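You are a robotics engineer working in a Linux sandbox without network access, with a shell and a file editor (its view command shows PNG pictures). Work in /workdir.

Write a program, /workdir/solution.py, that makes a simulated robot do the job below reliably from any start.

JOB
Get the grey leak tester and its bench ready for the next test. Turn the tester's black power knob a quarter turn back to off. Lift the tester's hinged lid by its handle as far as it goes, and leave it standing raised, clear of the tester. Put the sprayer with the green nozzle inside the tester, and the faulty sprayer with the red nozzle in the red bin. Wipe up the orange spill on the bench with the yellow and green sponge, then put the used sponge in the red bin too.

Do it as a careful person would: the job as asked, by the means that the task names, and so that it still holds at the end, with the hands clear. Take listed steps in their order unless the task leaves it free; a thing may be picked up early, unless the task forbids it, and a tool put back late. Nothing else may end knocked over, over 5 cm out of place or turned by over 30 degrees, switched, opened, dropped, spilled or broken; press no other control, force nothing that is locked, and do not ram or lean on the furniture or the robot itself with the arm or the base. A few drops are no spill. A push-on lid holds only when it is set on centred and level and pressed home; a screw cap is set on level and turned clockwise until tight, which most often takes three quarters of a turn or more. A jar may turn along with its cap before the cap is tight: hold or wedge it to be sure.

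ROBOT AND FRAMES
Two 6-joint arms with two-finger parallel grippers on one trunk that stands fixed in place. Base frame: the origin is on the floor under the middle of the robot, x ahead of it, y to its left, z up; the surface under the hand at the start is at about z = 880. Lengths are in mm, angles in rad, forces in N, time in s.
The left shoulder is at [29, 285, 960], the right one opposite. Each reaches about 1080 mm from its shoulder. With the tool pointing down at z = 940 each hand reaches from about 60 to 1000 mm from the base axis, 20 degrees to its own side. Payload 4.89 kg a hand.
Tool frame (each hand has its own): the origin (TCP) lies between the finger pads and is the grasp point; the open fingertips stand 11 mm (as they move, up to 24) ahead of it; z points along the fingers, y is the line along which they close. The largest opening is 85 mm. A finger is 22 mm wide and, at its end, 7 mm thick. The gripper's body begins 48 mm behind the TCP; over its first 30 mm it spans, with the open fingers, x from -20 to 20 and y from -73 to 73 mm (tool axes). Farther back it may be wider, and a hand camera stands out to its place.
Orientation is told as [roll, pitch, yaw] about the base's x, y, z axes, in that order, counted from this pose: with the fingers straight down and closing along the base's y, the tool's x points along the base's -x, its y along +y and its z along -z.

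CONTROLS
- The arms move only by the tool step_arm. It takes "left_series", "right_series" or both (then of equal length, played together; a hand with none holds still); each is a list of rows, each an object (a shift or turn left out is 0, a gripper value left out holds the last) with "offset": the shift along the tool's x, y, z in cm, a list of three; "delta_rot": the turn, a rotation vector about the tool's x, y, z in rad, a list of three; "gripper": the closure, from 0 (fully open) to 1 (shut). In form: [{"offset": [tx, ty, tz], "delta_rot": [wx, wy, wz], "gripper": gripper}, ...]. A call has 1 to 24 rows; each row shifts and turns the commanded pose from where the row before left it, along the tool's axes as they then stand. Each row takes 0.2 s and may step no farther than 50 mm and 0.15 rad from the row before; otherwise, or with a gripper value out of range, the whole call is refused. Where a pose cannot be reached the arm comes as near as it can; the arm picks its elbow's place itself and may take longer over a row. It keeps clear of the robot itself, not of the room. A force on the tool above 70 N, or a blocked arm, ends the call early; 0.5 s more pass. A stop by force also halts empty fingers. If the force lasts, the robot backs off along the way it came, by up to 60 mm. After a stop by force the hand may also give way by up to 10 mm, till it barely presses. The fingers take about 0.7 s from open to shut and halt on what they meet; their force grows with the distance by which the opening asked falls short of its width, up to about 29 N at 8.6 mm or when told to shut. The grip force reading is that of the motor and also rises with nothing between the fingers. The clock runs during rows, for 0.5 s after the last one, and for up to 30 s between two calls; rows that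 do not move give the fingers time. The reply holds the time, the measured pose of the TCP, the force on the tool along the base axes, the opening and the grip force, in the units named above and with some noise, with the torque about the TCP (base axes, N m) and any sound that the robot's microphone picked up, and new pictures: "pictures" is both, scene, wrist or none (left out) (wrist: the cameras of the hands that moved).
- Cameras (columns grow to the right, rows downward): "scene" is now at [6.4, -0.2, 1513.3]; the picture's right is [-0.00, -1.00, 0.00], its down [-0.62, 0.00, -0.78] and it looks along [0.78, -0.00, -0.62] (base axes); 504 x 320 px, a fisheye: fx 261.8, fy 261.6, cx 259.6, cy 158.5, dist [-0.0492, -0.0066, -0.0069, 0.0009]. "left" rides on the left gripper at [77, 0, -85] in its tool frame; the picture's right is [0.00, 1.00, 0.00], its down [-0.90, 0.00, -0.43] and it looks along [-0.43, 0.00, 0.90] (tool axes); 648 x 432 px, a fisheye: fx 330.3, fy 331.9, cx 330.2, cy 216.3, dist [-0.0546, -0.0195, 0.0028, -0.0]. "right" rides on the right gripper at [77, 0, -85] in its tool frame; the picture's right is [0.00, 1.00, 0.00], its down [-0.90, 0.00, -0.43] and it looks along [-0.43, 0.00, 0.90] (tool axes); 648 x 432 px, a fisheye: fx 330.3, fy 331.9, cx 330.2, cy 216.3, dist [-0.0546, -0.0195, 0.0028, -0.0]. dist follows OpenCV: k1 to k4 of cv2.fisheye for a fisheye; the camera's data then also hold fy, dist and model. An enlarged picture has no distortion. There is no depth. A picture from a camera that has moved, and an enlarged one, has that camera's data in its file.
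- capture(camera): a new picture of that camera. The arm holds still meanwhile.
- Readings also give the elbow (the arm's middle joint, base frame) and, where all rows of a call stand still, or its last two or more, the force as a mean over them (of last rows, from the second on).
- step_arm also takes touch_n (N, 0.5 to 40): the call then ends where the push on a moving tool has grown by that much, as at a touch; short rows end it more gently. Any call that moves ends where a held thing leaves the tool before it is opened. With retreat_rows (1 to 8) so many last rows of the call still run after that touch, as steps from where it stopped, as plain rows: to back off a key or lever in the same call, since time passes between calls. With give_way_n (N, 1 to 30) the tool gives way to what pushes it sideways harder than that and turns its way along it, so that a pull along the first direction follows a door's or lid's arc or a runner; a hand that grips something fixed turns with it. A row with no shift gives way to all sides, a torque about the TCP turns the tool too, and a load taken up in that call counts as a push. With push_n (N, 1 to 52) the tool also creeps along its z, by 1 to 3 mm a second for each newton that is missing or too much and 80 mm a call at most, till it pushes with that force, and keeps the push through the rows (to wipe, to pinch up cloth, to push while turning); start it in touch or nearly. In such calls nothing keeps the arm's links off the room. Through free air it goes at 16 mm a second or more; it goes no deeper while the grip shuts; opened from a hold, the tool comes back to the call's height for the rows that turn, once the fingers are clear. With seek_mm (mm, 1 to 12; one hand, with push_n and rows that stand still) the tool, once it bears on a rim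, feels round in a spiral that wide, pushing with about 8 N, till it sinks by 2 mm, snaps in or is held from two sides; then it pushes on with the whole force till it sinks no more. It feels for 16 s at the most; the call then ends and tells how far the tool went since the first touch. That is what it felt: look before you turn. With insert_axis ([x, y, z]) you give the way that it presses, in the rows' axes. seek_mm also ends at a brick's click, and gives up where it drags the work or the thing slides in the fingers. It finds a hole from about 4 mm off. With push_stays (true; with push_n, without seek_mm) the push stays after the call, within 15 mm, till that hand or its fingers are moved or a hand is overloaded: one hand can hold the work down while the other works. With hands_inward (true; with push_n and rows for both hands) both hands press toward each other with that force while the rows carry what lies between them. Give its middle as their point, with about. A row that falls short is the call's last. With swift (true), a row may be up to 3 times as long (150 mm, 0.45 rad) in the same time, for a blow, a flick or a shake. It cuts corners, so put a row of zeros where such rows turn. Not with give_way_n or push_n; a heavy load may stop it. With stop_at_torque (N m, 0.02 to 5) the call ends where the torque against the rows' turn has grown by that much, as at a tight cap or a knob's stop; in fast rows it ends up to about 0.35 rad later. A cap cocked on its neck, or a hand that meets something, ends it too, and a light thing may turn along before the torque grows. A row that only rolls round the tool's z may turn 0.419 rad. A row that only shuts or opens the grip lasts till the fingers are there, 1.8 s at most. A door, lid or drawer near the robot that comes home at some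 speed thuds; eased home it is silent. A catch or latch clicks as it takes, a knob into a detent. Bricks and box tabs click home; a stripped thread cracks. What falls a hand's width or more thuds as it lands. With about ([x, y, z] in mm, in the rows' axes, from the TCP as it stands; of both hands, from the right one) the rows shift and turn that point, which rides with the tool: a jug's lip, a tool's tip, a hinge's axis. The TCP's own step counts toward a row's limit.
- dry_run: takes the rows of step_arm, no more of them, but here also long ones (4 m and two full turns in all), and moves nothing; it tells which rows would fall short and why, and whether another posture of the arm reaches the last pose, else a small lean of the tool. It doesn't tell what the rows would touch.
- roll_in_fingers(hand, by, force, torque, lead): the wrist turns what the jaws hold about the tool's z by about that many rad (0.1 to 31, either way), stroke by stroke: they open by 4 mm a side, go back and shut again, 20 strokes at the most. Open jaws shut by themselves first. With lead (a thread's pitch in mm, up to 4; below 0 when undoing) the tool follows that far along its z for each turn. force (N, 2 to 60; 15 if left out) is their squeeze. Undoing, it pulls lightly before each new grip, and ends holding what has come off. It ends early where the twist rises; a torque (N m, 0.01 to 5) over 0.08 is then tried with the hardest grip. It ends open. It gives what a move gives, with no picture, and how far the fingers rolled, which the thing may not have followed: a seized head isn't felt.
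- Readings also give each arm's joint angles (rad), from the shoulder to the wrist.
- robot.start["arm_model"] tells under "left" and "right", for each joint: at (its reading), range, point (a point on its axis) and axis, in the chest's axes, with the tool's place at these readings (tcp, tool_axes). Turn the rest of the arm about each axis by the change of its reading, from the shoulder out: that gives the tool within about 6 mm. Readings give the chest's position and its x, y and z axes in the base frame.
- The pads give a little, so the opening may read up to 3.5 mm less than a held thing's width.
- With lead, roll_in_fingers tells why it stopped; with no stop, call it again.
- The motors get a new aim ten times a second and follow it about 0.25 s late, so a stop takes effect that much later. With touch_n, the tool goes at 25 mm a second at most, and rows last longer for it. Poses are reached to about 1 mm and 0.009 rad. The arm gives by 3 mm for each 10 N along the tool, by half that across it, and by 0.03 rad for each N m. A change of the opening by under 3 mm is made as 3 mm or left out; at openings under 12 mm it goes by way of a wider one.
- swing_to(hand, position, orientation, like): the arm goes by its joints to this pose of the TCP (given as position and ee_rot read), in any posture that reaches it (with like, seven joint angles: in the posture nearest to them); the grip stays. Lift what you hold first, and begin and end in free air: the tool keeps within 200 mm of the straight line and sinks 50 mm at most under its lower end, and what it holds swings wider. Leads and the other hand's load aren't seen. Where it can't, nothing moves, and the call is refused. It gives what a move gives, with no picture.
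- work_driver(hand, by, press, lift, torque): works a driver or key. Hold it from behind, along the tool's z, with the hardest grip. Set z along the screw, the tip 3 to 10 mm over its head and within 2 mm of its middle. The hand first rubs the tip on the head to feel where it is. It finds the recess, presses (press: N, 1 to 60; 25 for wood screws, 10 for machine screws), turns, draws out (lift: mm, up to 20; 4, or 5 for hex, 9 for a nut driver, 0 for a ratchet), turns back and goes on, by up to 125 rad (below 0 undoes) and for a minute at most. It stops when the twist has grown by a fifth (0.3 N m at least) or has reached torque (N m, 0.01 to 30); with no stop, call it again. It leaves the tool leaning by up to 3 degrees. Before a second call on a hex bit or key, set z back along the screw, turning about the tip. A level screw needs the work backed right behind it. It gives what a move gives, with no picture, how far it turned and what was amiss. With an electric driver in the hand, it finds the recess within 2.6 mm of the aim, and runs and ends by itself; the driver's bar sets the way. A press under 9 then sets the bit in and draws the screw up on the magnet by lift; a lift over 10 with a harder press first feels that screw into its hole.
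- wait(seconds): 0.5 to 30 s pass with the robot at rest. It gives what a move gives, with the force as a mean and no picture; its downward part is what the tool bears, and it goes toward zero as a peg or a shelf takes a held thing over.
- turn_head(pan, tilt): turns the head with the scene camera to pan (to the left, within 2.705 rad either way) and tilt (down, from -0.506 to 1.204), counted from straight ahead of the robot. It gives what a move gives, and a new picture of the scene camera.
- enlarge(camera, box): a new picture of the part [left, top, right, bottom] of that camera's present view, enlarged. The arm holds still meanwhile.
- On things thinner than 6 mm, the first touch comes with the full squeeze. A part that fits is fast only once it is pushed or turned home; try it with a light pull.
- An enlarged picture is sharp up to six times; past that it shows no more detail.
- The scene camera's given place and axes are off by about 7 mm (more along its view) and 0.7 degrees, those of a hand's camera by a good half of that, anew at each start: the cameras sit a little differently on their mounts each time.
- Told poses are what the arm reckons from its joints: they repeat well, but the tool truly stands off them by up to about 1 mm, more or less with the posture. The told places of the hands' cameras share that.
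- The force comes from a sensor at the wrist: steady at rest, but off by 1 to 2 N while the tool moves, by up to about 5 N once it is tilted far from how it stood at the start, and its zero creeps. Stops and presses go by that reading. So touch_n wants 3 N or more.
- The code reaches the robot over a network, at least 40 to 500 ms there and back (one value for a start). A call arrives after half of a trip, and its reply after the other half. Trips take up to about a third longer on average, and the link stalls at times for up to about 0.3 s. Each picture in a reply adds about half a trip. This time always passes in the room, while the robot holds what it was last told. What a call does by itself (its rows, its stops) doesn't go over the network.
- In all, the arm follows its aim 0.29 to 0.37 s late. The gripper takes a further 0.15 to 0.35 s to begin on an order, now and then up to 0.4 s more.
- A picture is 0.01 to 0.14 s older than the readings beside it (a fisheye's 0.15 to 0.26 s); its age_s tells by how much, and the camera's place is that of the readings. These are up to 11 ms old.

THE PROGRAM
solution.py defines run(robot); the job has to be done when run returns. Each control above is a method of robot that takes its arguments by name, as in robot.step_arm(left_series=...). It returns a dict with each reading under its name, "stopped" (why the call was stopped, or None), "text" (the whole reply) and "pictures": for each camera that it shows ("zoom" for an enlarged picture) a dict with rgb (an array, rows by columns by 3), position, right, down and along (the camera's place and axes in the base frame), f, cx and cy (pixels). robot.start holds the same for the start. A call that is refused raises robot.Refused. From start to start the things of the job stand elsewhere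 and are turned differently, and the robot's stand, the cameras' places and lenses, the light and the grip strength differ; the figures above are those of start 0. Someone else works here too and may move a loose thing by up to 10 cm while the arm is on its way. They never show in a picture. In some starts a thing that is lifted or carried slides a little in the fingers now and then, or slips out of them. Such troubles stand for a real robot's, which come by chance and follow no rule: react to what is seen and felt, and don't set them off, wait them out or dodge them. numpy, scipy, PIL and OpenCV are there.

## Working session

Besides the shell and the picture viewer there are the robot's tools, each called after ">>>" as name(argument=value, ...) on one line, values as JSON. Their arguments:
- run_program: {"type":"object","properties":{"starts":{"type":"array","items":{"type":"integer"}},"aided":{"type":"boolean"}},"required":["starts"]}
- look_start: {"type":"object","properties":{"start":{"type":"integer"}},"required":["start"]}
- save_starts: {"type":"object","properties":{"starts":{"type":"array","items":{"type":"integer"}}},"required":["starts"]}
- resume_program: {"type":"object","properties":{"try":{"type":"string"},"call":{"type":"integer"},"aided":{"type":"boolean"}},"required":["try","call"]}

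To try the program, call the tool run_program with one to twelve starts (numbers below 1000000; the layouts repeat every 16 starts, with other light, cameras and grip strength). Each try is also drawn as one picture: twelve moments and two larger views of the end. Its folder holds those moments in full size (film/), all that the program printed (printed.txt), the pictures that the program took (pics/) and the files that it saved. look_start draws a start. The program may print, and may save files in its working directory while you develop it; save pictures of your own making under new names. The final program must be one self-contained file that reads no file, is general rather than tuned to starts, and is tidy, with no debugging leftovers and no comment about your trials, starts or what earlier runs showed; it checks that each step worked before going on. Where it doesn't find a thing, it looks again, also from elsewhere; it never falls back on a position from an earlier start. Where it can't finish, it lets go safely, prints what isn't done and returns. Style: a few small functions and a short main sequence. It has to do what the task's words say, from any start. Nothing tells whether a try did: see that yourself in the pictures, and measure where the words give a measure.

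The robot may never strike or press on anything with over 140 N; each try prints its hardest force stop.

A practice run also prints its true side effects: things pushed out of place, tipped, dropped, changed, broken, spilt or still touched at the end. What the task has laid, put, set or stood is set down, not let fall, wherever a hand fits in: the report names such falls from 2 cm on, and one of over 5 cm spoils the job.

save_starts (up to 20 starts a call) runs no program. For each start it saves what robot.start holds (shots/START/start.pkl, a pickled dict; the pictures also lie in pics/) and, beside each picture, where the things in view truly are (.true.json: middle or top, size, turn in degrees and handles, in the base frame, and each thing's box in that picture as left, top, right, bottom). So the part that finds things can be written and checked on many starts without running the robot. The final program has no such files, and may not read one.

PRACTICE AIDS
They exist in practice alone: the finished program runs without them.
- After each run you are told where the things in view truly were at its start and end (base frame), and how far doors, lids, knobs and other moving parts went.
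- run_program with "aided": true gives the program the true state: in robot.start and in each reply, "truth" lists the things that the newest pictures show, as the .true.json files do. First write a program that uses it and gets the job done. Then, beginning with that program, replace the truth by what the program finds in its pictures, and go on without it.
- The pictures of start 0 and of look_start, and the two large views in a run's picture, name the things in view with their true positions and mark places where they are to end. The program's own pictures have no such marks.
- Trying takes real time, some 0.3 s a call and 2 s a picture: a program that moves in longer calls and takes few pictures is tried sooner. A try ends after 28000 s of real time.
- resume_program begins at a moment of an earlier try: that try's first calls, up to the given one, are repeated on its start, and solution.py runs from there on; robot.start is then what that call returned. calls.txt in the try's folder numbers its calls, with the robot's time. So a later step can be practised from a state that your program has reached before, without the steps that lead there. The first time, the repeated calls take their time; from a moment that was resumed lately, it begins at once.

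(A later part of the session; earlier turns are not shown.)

View /workdir/v/all_scene.png

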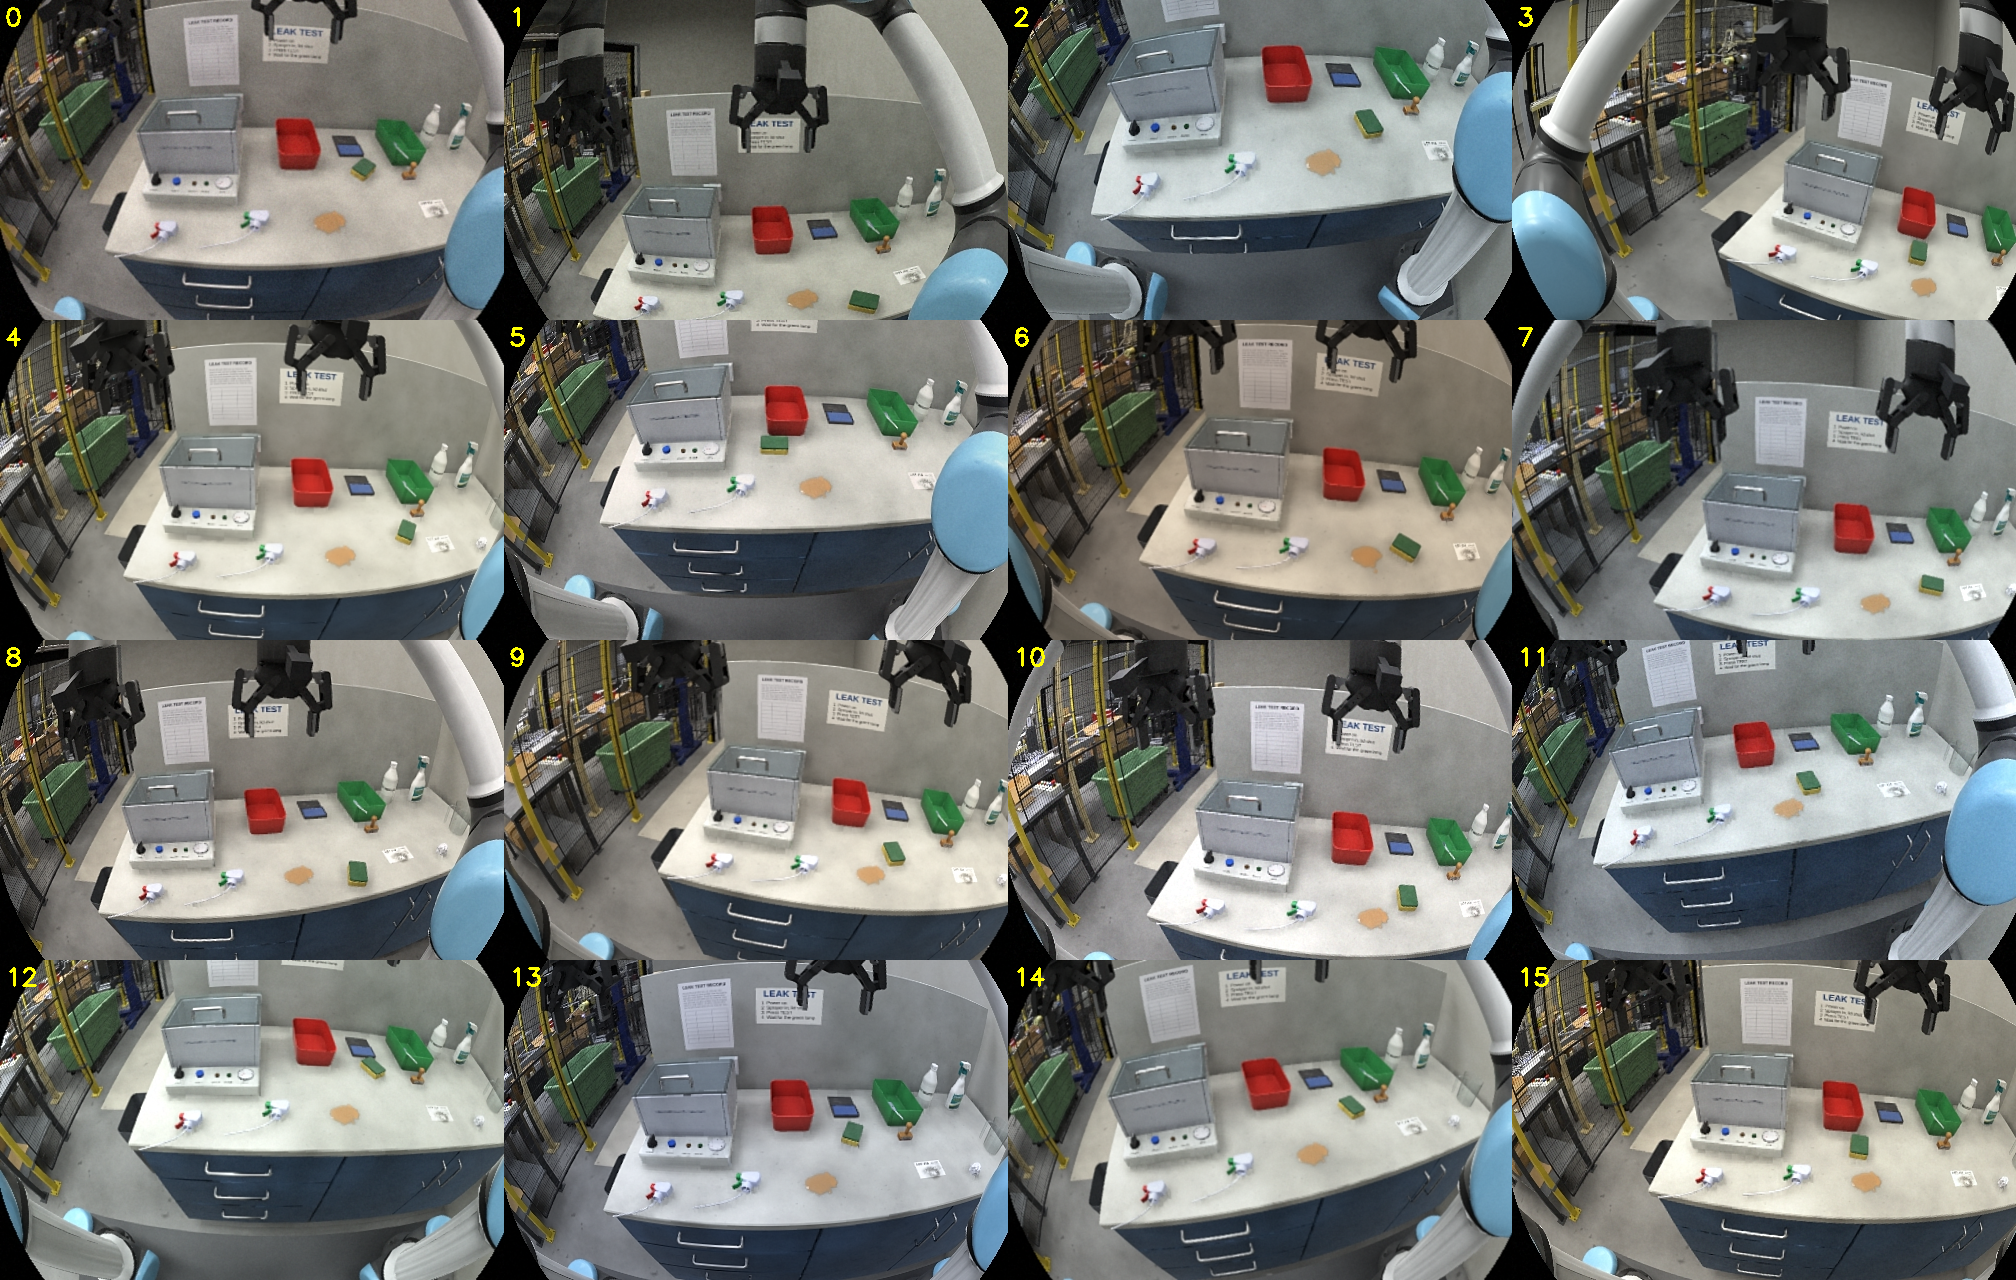

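View /workdir/v/all_left.png

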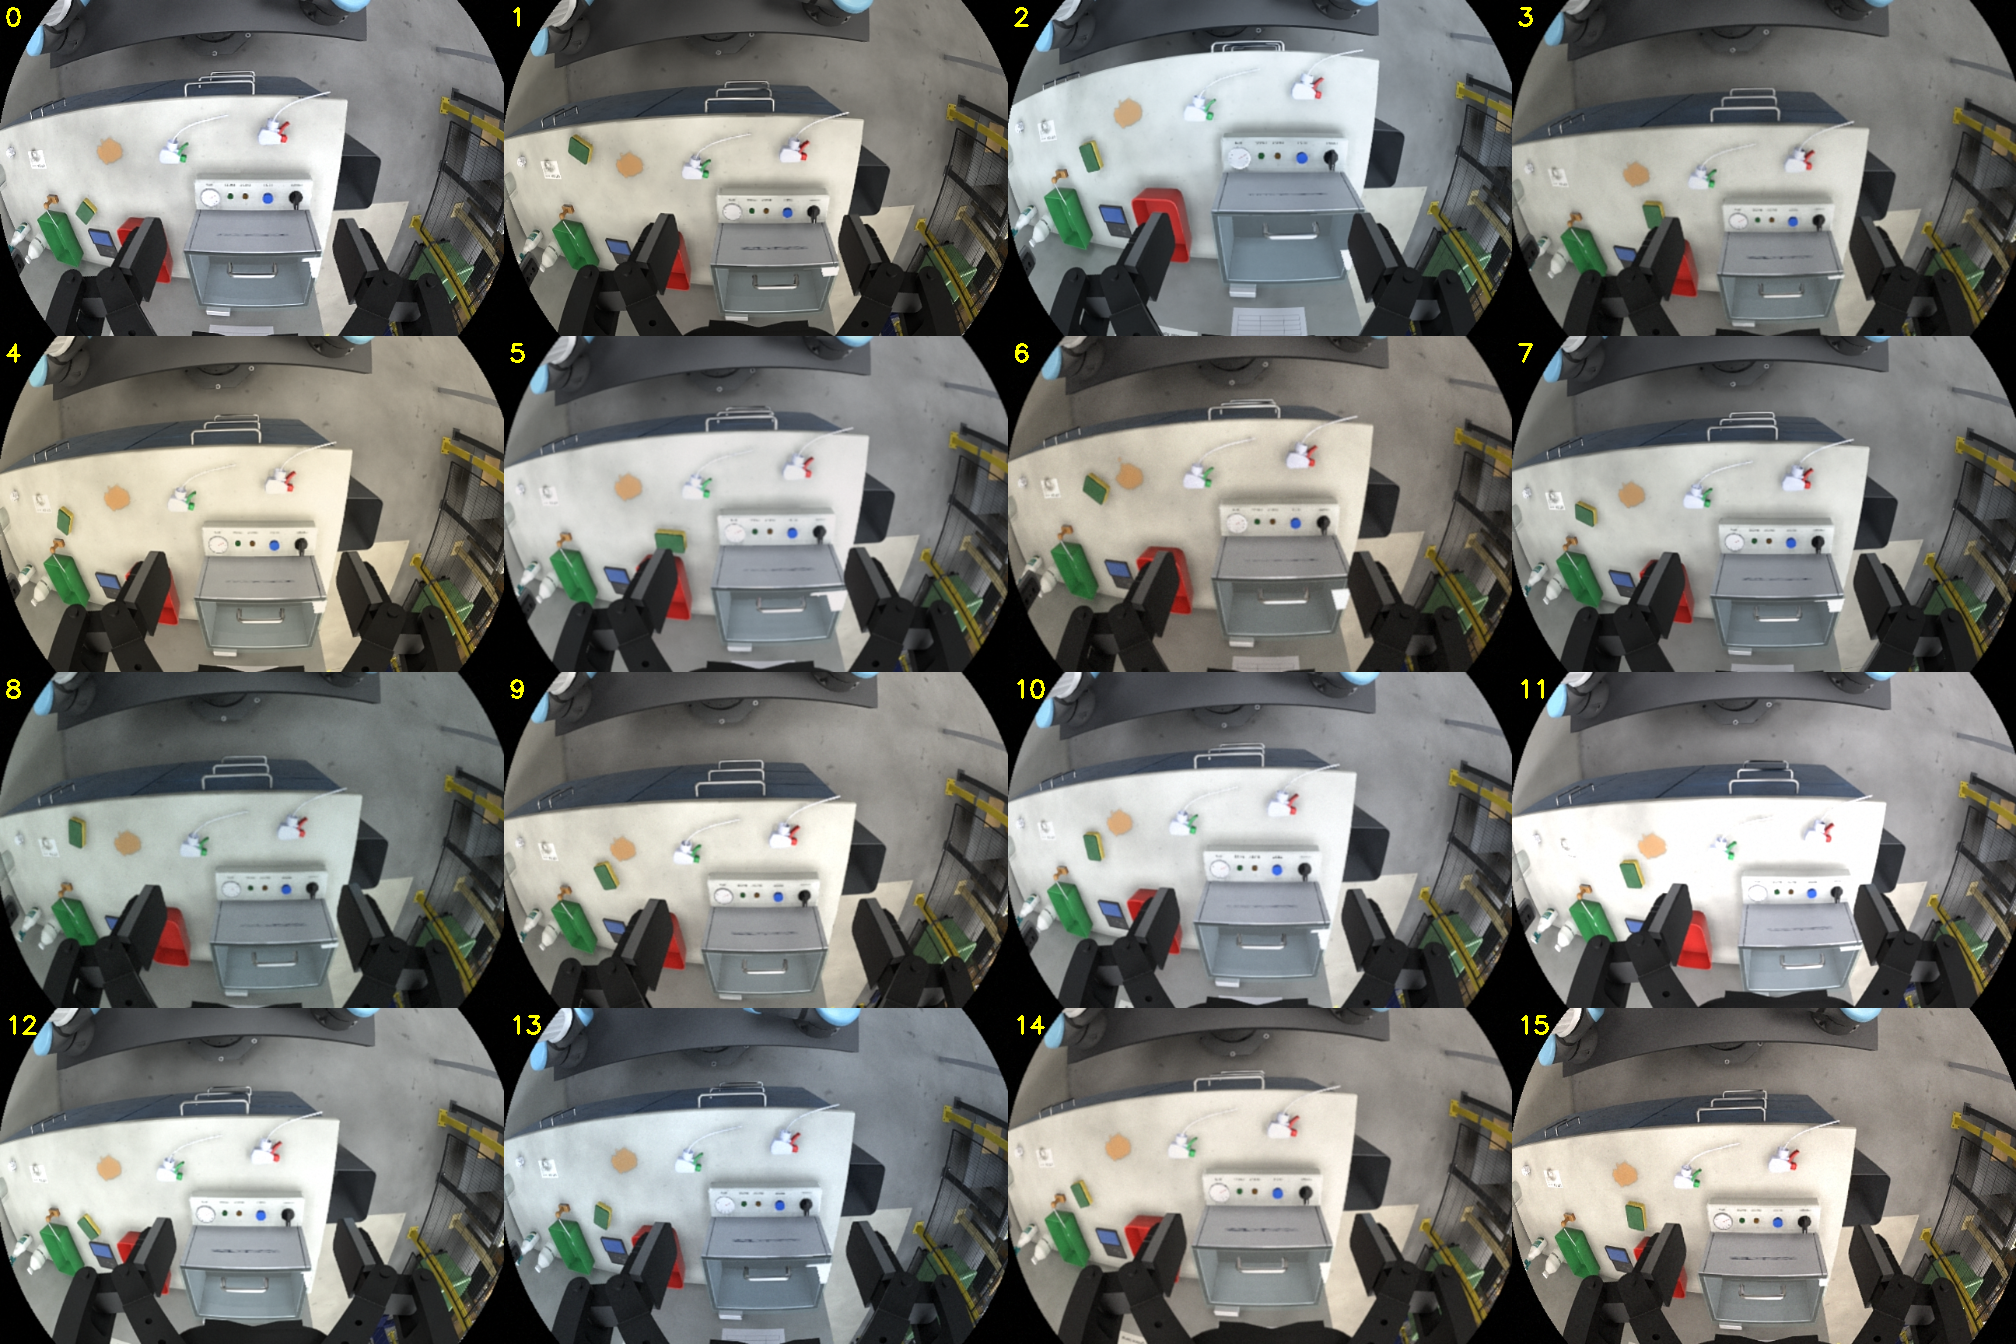

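```bash
cd /workdir; cat > base.py <<'E'
import numpy as np, cv2
from scipy.spatial.transform import Rotation as Rot
DOWN = np.diag([-1., 1., -1.])
def rot(v): return Rot.from_rotvec(np.asarray(v, float)).as_matrix()
def rx(a): return rot([np.radians(a),0,0])
def ry(a): return rot([0,np.radians(a),0])
def rz(a): return rot([0,0,np.radians(a)])
class B:
    def __init__(s, robot):
        s.r = robot; s.last = robot.start
    def pose(s, h):
        return np.array(s.last[h+'_position'], float), Rot.from_euler('xyz', s.last[h+'_ee_rot']).as_matrix() @ DOWN
    def rows(s, h, way, step=45., turn=.14, grip=None):
        p, R = s.pose(h); rows = []
        for q, Q in way:
            q = np.array(q, float); Q = R if Q is None else Q
            w = Rot.from_matrix(R.T @ Q).as_rotvec()
            n = max(1, int(np.ceil(max(np.linalg.norm(q-p)/step, np.linalg.norm(w)/turn))))
            for i in range(n):
                row = {'offset': list(R.T @ (q-p)/n/10), 'delta_rot': list(w/n)}
                if grip is not None: row['gripper'] = grip
                rows.append(row); R = R @ rot(w/n)
            p = q
        return rows
    def go(s, h, way, step=45., turn=.14, grip=None, **kw):
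        rows = s.rows(h, way, step, turn, grip)
        for i in range(0, len(rows), 24):
            s.last = s.r.step_arm(**{h+'_series': rows[i:i+24]}, **kw)
            if s.last['stopped']: break
        s.say(h, 'go')
        return s.last
    def grip(s, h, g):
        s.last = s.r.step_arm(**{h+'_series': [{'gripper': g}]}); s.say(h, 'grip')
    def say(s, h, t=''):
        l = s.last
        print(t, h, 't', l['time'], l[h+'_position'], l[h+'_ee_rot'], 'F', l[h+'_wrist_force'], 'T', l[h+'_ft_torque'], 'w', l[h+'_grip_width'], l[h+'_finger_force'], 'q', l[h+'_joint angles'], l['stopped'])
E
cat > mk.sh <<'E'
#!/bin/bash
cat "$@" > /workdir/solution.py
E
chmod +x mk.sh
cat > e1.py <<'E'
def run(robot):
    b = B(robot)
    r = robot.turn_head(pan=0.1, tilt=0.65); print(r['text'])
    r = robot.enlarge(camera='scene', box=[130,70,310,220]); print(r['text']); print({k:(v if k!='rgb' else v.shape) for k,v in r['pictures']['zoom'].items()})
    b.go('left', [([480,300,1150], DOWN)]); print(b.last['text'])
    r = robot.capture(camera='left'); print(r['text'])
    r = robot.enlarge(camera='left', box=[300,150,460,270]); print({k:(v if k!='rgb' else v.shape) for k,v in r['pictures']['zoom'].items()})
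    b.go('left', [([420,300,1000], DOWN)])
    robot.capture(camera='left')
    b.go('left', [([500,335,1000], ry(-45)@DOWN)])
    robot.capture(camera='left')
    b.go('left', [([450,300,1200], ry(-45)@DOWN),([600,220,1230], ry(-45)@DOWN)])
    robot.capture(camera='left')
    b.go('right', [([600,-150,1100], DOWN)])
    robot.capture(camera='right')
    b.go('right', [([700,-120,1170], rz(70)@ry(-80)@DOWN)])
    robot.capture(camera='right')
    robot.turn_head(pan=0.0, tilt=0.5)
E
./mk.sh base.py e1.py
```

```text
(no output)
```

>>> run_program(starts=[0], aided=true)

```text
start 0: the program ran to its end; ended at 23 s after 16 calls; force stops 0; side effects: tester lid was not taken as far as it goes; sponge was laid on the spill, not wiped over it; picture: runs/002_start0/film.png
truly, at the start (base frame, mm): tester power switch middle [598.0, 335.0, 944.0], turned to 90.0 degrees (shut 0.0, open 90.0); tester lid middle [755.0, 220.0, 1109.0], turned to -0.0 degrees (shut 0.0, open 100.0); green tipped sprayer middle [446.0, 61.0, 891.0], turned -95.0 degrees; red tipped sprayer middle [389.0, 325.0, 891.0], turned -90.0 degrees; red reject bin top [835.0, -150.0, 883.0], turned -90.0 degrees; sponge middle [706.0, -399.0, 896.0]
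truly, at the end (base frame, mm): tester power switch middle [598.0, 335.0, 944.0], turned to 90.0 degrees (shut 0.0, open 90.0); tester lid middle [755.0, 220.0, 1109.0], turned to -0.0 degrees (shut 0.0, open 100.0); green tipped sprayer middle [446.0, 61.0, 891.0], turned -95.0 degrees; red tipped sprayer middle [389.0, 325.0, 891.0], turned -90.0 degrees; red reject bin top [835.0, -150.0, 883.0], turned -90.0 degrees; sponge middle [706.0, -399.0, 896.0]; test button middle [598.0, 260.0, 936.0], slid to -0.0 (shut 0.0, open 4.0); red reject bin middle [835.0, -150.0, 920.0], turned -90.0 degrees; sprayer trigger middle [476.0, 30.0, 892.0], turned to -0.0 degrees (shut 0.0, open 20.0); sprayer trigger middle [421.0, 297.0, 892.0], turned to -0.0 degrees (shut 0.0, open 20.0); ink pad middle [870.0, -380.0, 888.0], turned -90.0 degrees
truly, parts that move: tester power switch turns from 0 (shut) to 90 (open) degrees: 90 at the start, 90 to 90 on the way, 90 at the end; tester lid turns from 0 (shut) to 100 (open) degrees: -0 at the start, -0 to -0 on the way, -0 at the end; test button slides from 0 (shut) to 4 (open) mm: -0 at the start, -0 to -0 on the way, -0 at the end; sprayer trigger turns from 0 (shut) to 20 (open) degrees: -0 at the start, -0 to -0 on the way, -0 at the end; sprayer trigger turns from 0 (shut) to 20 (open) degrees: -0 at the start, -0 to -0 on the way, -0 at the end; top drawer slides from 0 (shut) to 420 (open) mm: 0 at the start, 0 to 0 on the way, 0 at the end
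 [-0.2, -0.1, 959.9]
chest axes: [[1.0, 0.0, 0.0], [0.0, 1.0, 0.0], [0.0, 0.0, 1.0]]
head pan, tilt: [0.099, 0.649]
2.46 times; it has an f, cx and cy of its own
{'position': array([   6.9,    9.3, 1515.6]), 'right': array([ 0.0988, -0.9951,  0.    ]), 'down': array([-0.6011, -0.0597, -0.7969]), 'along': array([ 0.793 ,  0.0787, -0.6041]), 'f': 642.8, 'cx': 372.1, 'cy': 293.3, 'age_s': 0.212, 'rgb': (504, 504, 3)}
go left t 4.5 [479.4, 300.3, 1149.1] [-0.002, 0.004, 0.0] F [0.5, 0.1, -0.3] T [-0.01, 0.04, 0.01] w 85.2 0.1 q [-0.035, -0.18, 0.0, 1.716, 1.532, 1.569, -0.035] None
time: 4.5
left_position: [479.4, 300.3, 1149.1]
left_ee_rot: [-0.002, 0.004, 0.0]
left_wrist_force: [0.5, 0.1, -0.3]
left_ft_torque: [-0.01, 0.04, 0.01]
left_grip_width: 85.2
left_finger_force: 0.1
left_joint angles: [-0.035, -0.18, 0.0, 1.716, 1.532, 1.569, -0.035]
left_elbow: [-16.0, 410.1, 1378.0]
right_position: [382.7, -67.8, 1433.9]
right_ee_rot: [0.0, -0.003, -0.002]
right_wrist_force: [0.1, -0.1, -0.1]
right_ft_torque: [0.01, 0.02, 0.0]
right_grip_width: 85.2
right_finger_force: 0.1
right_joint angles: [0.546, 0.271, 0.0, 0.403, 0.675, 1.573, 0.548]
right_elbow: [154.0, -354.8, 1369.1]
left joints allow a turn about the tool's z of: [2.967, -2.967]
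chest position: [-0.2, -0.1, 959.9]
chest axes: [[1.0, 0.0, 0.0], [0.0, 1.0, 0.0], [0.0, 0.0, 1.0]]
head pan, tilt: [0.099, 0.649]
taken
{'position': array([ 402.3,  300.1, 1233.8]), 'right': array([-1.1e-03,  1.0e+00,  5.0e-04]), 'down': array([9.031e-01, 8.000e-04, 4.294e-01]), 'along': array([ 4.294e-01,  9.000e-04, -9.031e-01]), 'f': 1247.1, 'cx': 116.3, 'cy': 350.3, 'age_s': 0.236, 'rgb': (648, 648, 3)}
go left t 7.1 [420.8, 300.4, 1000.6] [0.0, -0.004, 0.0] F [0.2, 0.1, 0.4] T [-0.01, 0.04, 0.02] w 85.2 0.1 q [-0.04, -0.278, 0.0, 2.176, 1.904, 1.571, -0.04] None
go left t 9.8 [499.8, 335.2, 1000.1] [0.002, -0.784, -0.002] F [1.6, -1.3, 0.6] T [0.1, 0.24, 0.09] w 85.2 0.1 q [-0.188, -0.257, 0.0, 2.585, 3.103, 1.44, -0.134] None
go left t 13.2 [600.3, 219.4, 1229.8] [0.003, -0.784, -0.002] F [1.4, -1.3, 0.7] T [0.09, 0.25, 0.07] w 85.2 0.1 q [0.175, -0.145, 0.0, 1.841, 2.471, 1.696, 0.124] None
go right t 16.6 [600.1, -150.4, 1100.6] [0.0, 0.0, -0.002] F [0.0, 0.1, 0.4] T [-0.02, 0.01, 0.01] w 85.2 0.0 q [0.239, 0.232, 0.0, 1.417, 1.649, 1.571, 0.241] None
go right t 20.6 [699.5, -119.0, 1170.1] [-0.006, -1.391, 1.227] F [0.0, -4.2, 1.2] T [0.04, -0.09, 0.16] w 85.2 0.0 q [-0.103, 0.393, 0.0, 1.773, 3.093, 0.304, -0.621] None
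```

```bash
cd /workdir; ls runs/002_start0 runs/002_start0/pics; cat runs/002_start0/calls.txt | cut -c1-200; head -30 runs/002_start0/printed.txt | cut -c1-200
```

```text
runs/002_start0:
calls.txt
film
film.png
pics
printed.txt
solution.py

runs/002_start0/pics:
000_left.json
000_left.png
000_right.json
000_right.png
000_scene.json
000_scene.png
001_scene.json
001_scene.png
002_zoom.json
002_zoom.png
004_left.json
004_left.png
005_zoom.json
005_zoom.png
008_left.json
008_left.png
010_left.json
010_left.png
013_left.json
013_left.png
015_right.json
015_right.png
018_right.json
018_right.png
019_scene.json
019_scene.png
1 1.3 s turn_head
2 1.8 s enlarge
3 4.5 s step_arm
4 4.8 s capture
5 5.2 s enlarge
6 7.1 s step_arm
7 7.4 s capture
8 9.8 s step_arm
9 10.1 s capture
10 13.2 s step_arm
11 13.5 s capture
12 16.6 s step_arm
13 16.9 s capture
14 20.6 s step_arm
15 20.8 s capture
16 22.4 s turn_head
time: 1.3
left_position: [317.3, 223.4, 1434.0]
left_ee_rot: [0.0, 0.0, 0.0]
left_wrist_force: [-0.2, 0.0, -0.2]
left_ft_torque: [-0.01, -0.02, 0.0]
left_grip_width: 85.2
left_finger_force: 0.1
left_joint angles: [0.225, -0.148, 0.0, 0.866, 0.716, 1.571, 0.225]
left_elbow: [-3.3, 427.0, 1380.1]
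right_position: [382.7, -67.7, 1433.9]
right_ee_rot: [0.0, -0.002, -0.002]
right_wrist_force: [0.0, -0.3, 0.2]
right_ft_torque: [0.04, 0.0, 0.0]
right_grip_width: 85.2
right_finger_force: 0.1
right_joint angles: [0.546, 0.271, 0.0, 0.403, 0.675, 1.573, 0.548]
right_elbow: [154.0, -354.8, 1369.1]
chest position: [-0.2, -0.1, 959.9]
chest axes: [[1.0, 0.0, 0.0], [0.0, 1.0, 0.0], [0.0, 0.0, 1.0]]
head pan, tilt: [0.099, 0.649]
2.46 times; it has an f, cx and cy of its own
{'position': array([   6.9,    9.3, 1515.6]), 'right': array([ 0.0988, -0.9951,  0.    ]), 'down': array([-0.6011, -0.0597, -0.7969]), 'along': array([ 0.793 ,  0.0787, -0.6041]), 'f': 642.8, 'cx': 37
go left t 4.5 [479.4, 300.3, 1149.1] [-0.002, 0.004, 0.0] F [0.5, 0.1, -0.3] T [-0.01, 0.04, 0.01] w 85.2 0.1 q [-0.035, -0.18, 0.0, 1.716, 1.532, 1.569, -0.035] None
time: 4.5
left_position: [479.4, 300.3, 1149.1]
left_ee_rot: [-0.002, 0.004, 0.0]
left_wrist_force: [0.5, 0.1, -0.3]
left_ft_torque: [-0.01, 0.04, 0.01]
left_grip_width: 85.2
left_finger_force: 0.1
```

View /workdir/runs/002_start0/film.png

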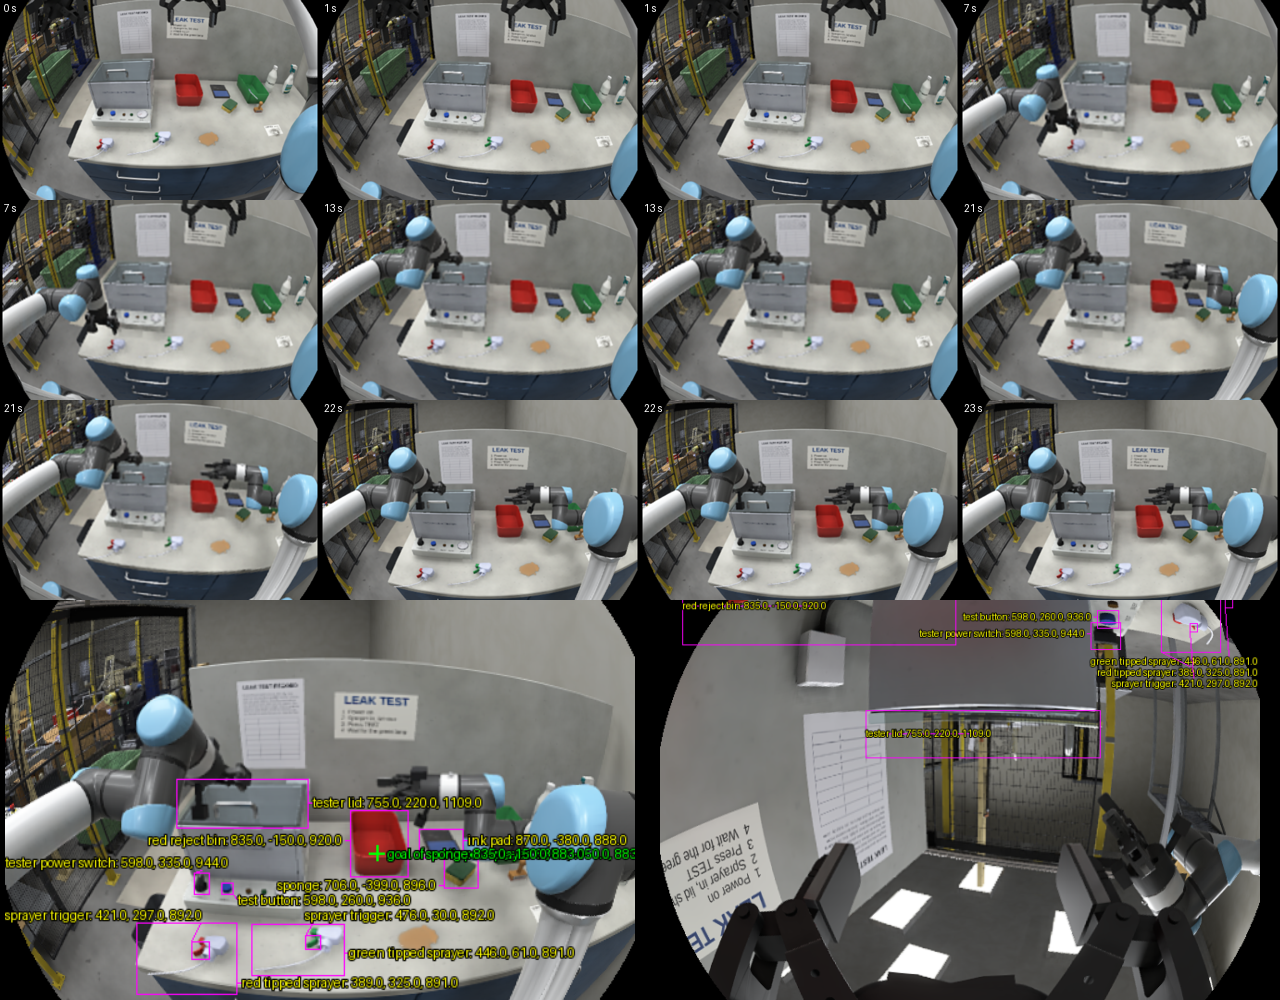

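```bash
cd /workdir; cat > tile.py <<'E'
import sys, numpy as np, cv2
out=sys.argv[1]; cols=int(sys.argv[2]); W=int(sys.argv[3]); fs=sys.argv[4:]
ims=[]
for f in fs:
    im=cv2.imread(f); im=cv2.resize(im,(W,int(round(im.shape[0]*W/im.shape[1]))),interpolation=cv2.INTER_AREA if W<im.shape[1] else cv2.INTER_CUBIC)
    p=f.split('/'); cv2.putText(im,(p[1][:14]+' ' if len(p)>2 else '')+p[-1][:-4],(4,16),0,0.5,(0,255,255),1); ims.append(im)
rows=[]
for i in range(0,len(ims),cols):
    r=ims[i:i+cols]; H=max(a.shape[0] for a in r)
    r=[np.pad(a,((0,H-a.shape[0]),(0,0),(0,0))) for a in r]+[np.zeros((H,W,3),np.uint8)]*(cols-len(r))
    rows.append(np.hstack(r))
cv2.imwrite(out,np.vstack(rows))
E
P=runs/002_start0/pics; python3 tile.py v/a.png 2 800 $P/002_zoom.png $P/005_zoom.png $P/004_left.png $P/008_left.png; python3 tile.py v/b.png 2 800 $P/010_left.png $P/013_left.png $P/015_right.png $P/018_right.png
```

```text
(no output)
```

View /workdir/v/a.png

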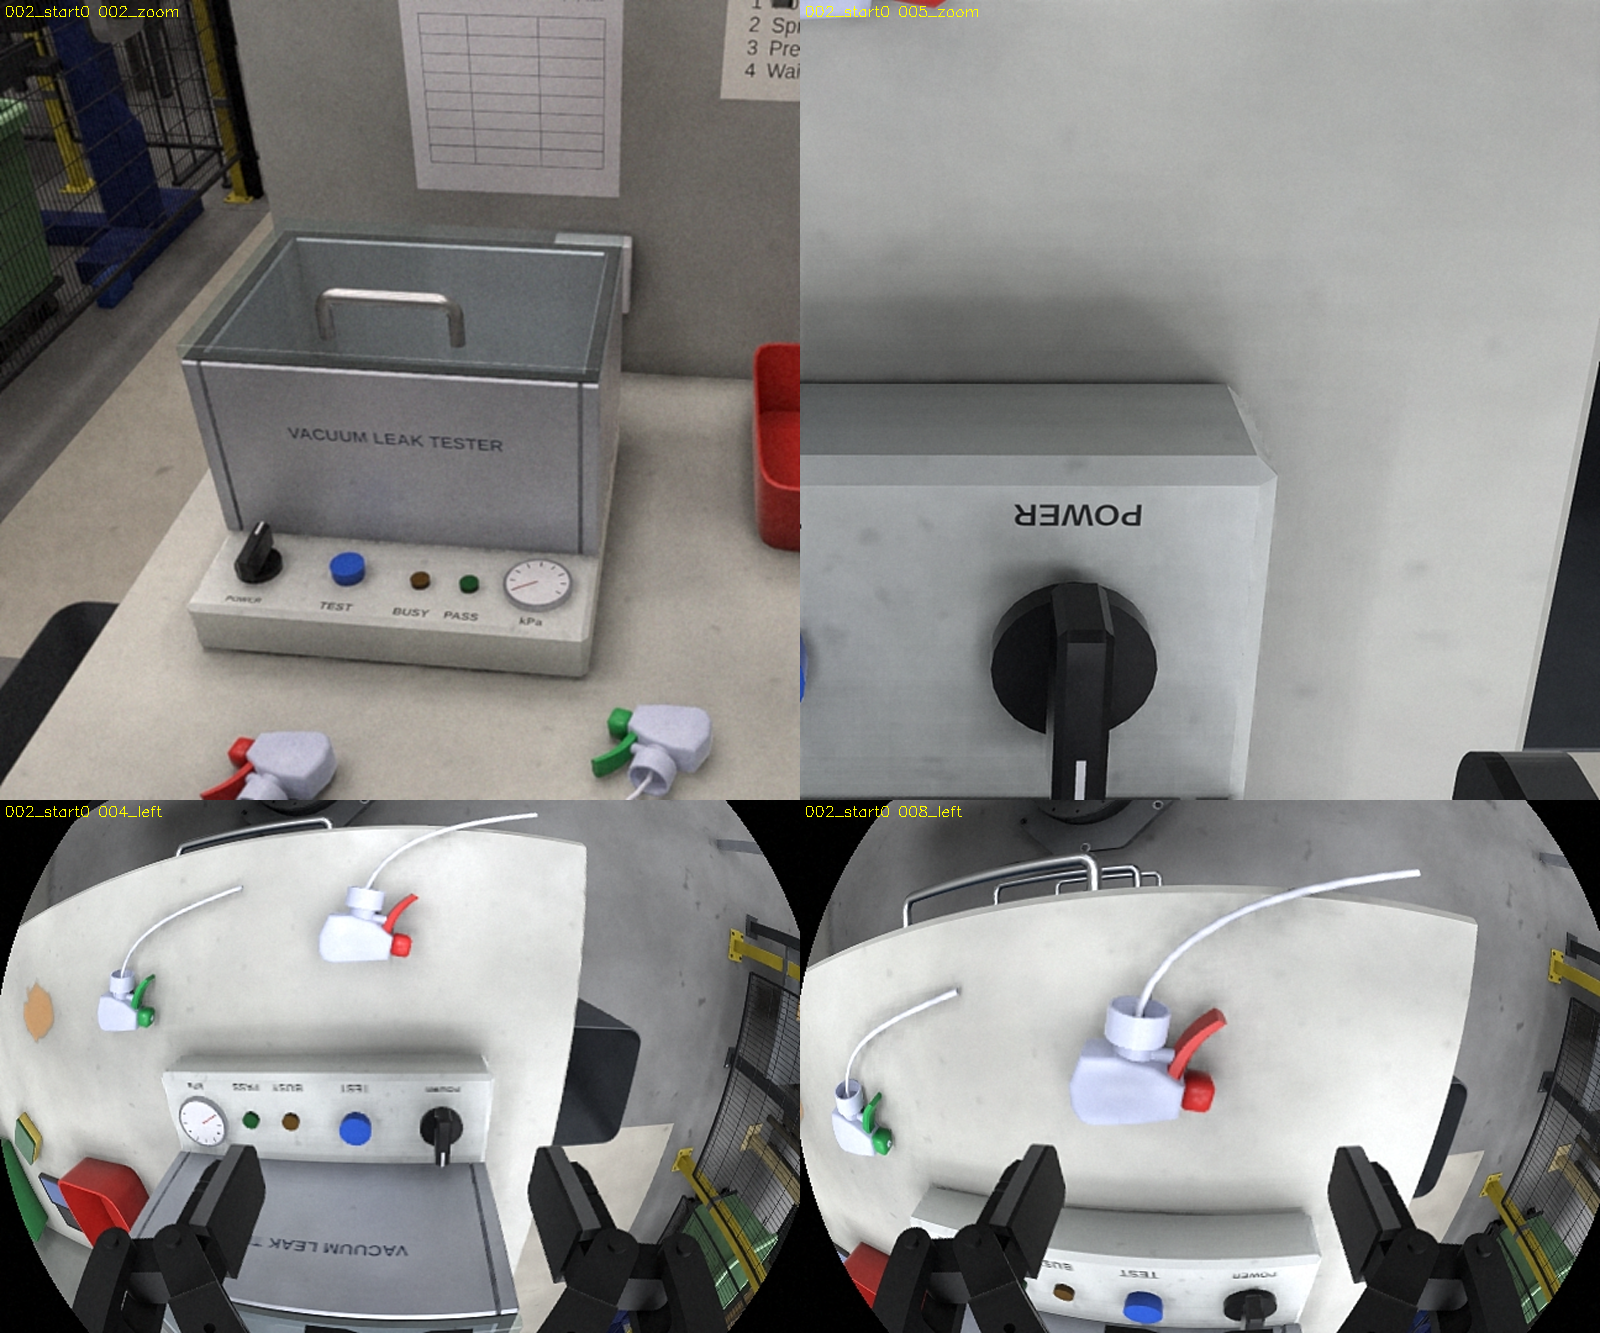

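View /workdir/v/b.png

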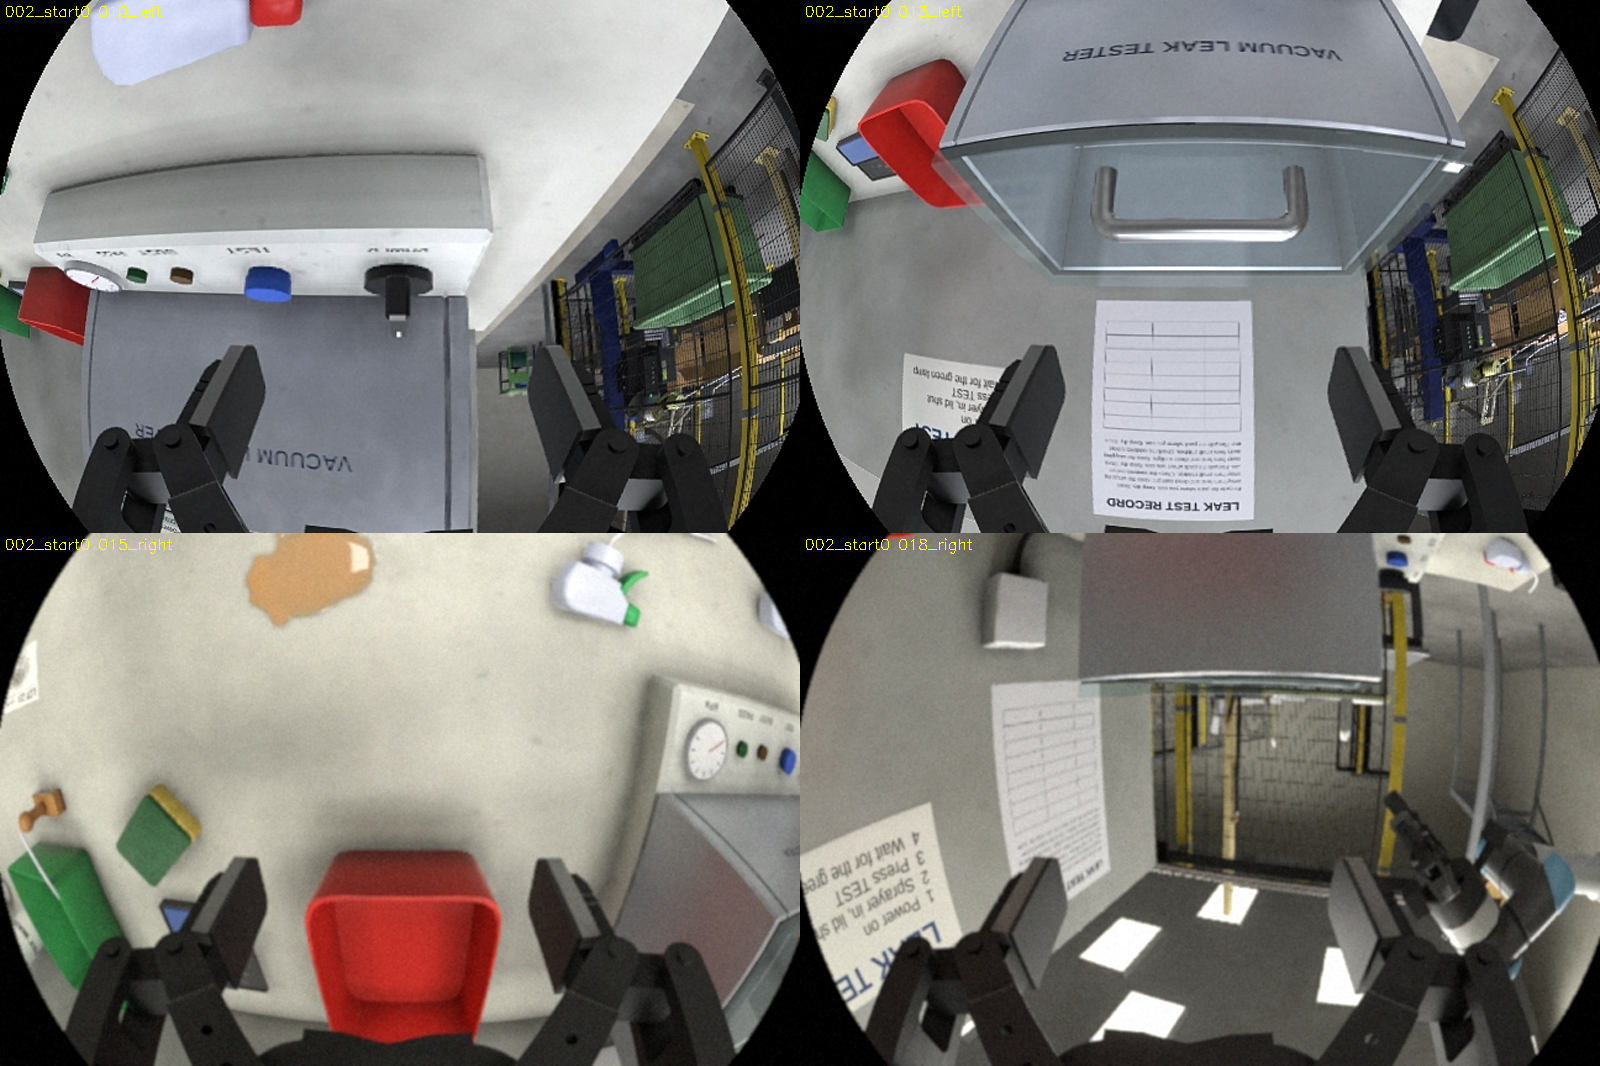

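```bash
cd /workdir; cat > vis.py <<'E'
import numpy as np, cv2, json
def load(f):
    d=json.load(open(f[:-4]+'.json')); 
    for k in ('position','right','down','along','dist'):
        if k in d: d[k]=np.array(d[k],float)
    d['rgb']=cv2.imread(f)[...,::-1].copy(); return d
def project(pic,P):
    d=np.asarray(P,float)-pic['position']
    x,y,z=d@pic['right'],d@pic['down'],d@pic['along']
    if 'dist' in pic:
        r=np.hypot(x,y)+1e-9; t=np.arctan2(r,z); k=pic['dist']
        s=t*(1+k[0]*t**2+k[1]*t**4+k[2]*t**6+k[3]*t**8)/r
    else: s=1/z
    return np.stack([pic['cx']+pic['f']*x*s,pic['cy']+pic.get('fy',pic['f'])*y*s],-1)
def ray(pic,uv):
    uv=np.asarray(uv,float)
    x=(uv[...,0]-pic['cx'])/pic['f']; y=(uv[...,1]-pic['cy'])/pic.get('fy',pic['f'])
    if 'dist' in pic:
        r=np.hypot(x,y)+1e-9; t=r.copy(); k=pic['dist']
        for _ in range(20): t=r/(1+k[0]*t**2+k[1]*t**4+k[2]*t**6+k[3]*t**8)
        x,y,z=x*np.sin(t)/r,y*np.sin(t)/r,np.cos(t)
    else: z=np.ones_like(x)
    d=x[...,None]*pic['right']+y[...,None]*pic['down']+z[...,None]*pic['along']
    return d/np.linalg.norm(d,axis=-1,keepdims=True)
def hit(pic,uv,val,ax=2):
    d=ray(pic,uv); return pic['position']+d*((val-pic['position'][ax])/d[...,ax])[...,None]
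def tri(obs):
    A=np.zeros((3,3)); b=np.zeros(3)
    for pic,uv in obs:
        d=ray(pic,uv); M=np.eye(3)-np.outer(d,d); A+=M; b+=M@pic['position']
    return np.linalg.solve(A,b)
def ortho(pic,z,x0,x1,y0,y1,s=1.,grid=0):
    xs=np.arange(x1,x0,-1/s); ys=np.arange(y1,y0,-1/s)
    X,Y=np.meshgrid(xs,ys,indexing='ij'); uv=project(pic,np.stack([X,Y,np.full_like(X,z)],-1)).astype(np.float32)
    im=cv2.remap(pic['rgb'],uv[...,0],uv[...,1],cv2.INTER_CUBIC)
    if grid:
        for x in np.arange(np.ceil(x0/grid)*grid,x1,grid):
            r=int((x1-x)*s); im[r:r+1]=im[r:r+1]//2+np.array([0,60,120],np.uint8); cv2.putText(im,str(int(x)),(2,r-2),0,.4,(255,0,255),1)
        for y in np.arange(np.ceil(y0/grid)*grid,y1,grid):
            c=int((y1-y)*s); im[:,c:c+1]=im[:,c:c+1]//2+np.array([0,60,120],np.uint8); cv2.putText(im,str(int(y)),(c+2,12),0,.4,(255,0,255),1)
    return im
def save(f,im): cv2.imwrite(f,np.ascontiguousarray(im[...,::-1]))
E
python3 - <<'E'
from vis import *
P='runs/002_start0/pics/'
z2,z5,l4,l8,l10,l13,r15,r18=[load(P+n+'.png') for n in '002_zoom 005_zoom 004_left 008_left 010_left 013_left 015_right 018_right'.split()]
a=ortho(l8,893,260,500,200,460,3,20); b=ortho(l4,931,520,760,40,400,3,20)
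save('v/a.png',np.hstack([a,b]))
k=648/800
print('blade top front', tri([(z5,((1085-800)*k,643*k)),(l10,(398*k,318*k))]))
print('blade mark', tri([(z5,((1081-800)*k,780*k)),(l10,(398.5*k,333*k)),(l4,(443*k,(1160-800)*k)),]))
for n,uv in [('lid front L',(1465,146)),('lid front R',(942,148))]:
    print(n,hit(l13,((uv[0]-800)*k,uv[1]*k),1104))
print('wall foot',hit(l4,(np.array([[483,1163-800],[300,1160-800]]))*k,931))
print('bin rim',hit(r15,np.array([[310,915-533],[500,915-533],[400,895-533]])*k,960))
print('bin foot',hit(r15,np.array([[345,853-533],[472,853-533]])*k,880))
k2=504/800
print('handle post', tri([(l13,((1295-800)*k,170*k)),(z2,(325*k2,337*k2))]), tri([(l13,((1107-800)*k,170*k)),(z2,(458*k2,343*k2))]))
print('bar', hit(l13,np.array([[400,218],[400,240]])*k,1149))
print('wall', hit(z2,np.array([[680,378]])*k2,880))
E
```

```text
blade top front [580.17756851 330.42378817 962.20926676]
blade mark [616.00163773 330.39994943 963.21345719]
lid front L [ 642.05736242  372.86395387 1104.        ]
lid front R [ 641.89822475   61.34583035 1104.        ]
wall foot [[647.66818712 373.07966214 931.        ]
 [645.74583533 195.76674973 931.        ]]
bin rim [[ 726.74775314 -223.65372785  960.        ]
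 [ 726.53115059  -80.69747105  960.        ]
 [ 705.0433795  -155.44638813  960.        ]]
bin foot [[ 721.97692231 -206.39101486  880.        ]
 [ 722.06695719  -92.20443205  880.        ]]
handle post [ 582.03106672  244.98204724 1171.74240207] [ 647.45563646  171.619843   1130.73002067]
bar [[ 658.78347762  216.57921463 1149.        ]
 [ 684.98501718  216.1716926  1149.        ]]
wall [[1019.21969783    5.34507612  880.        ]]
```

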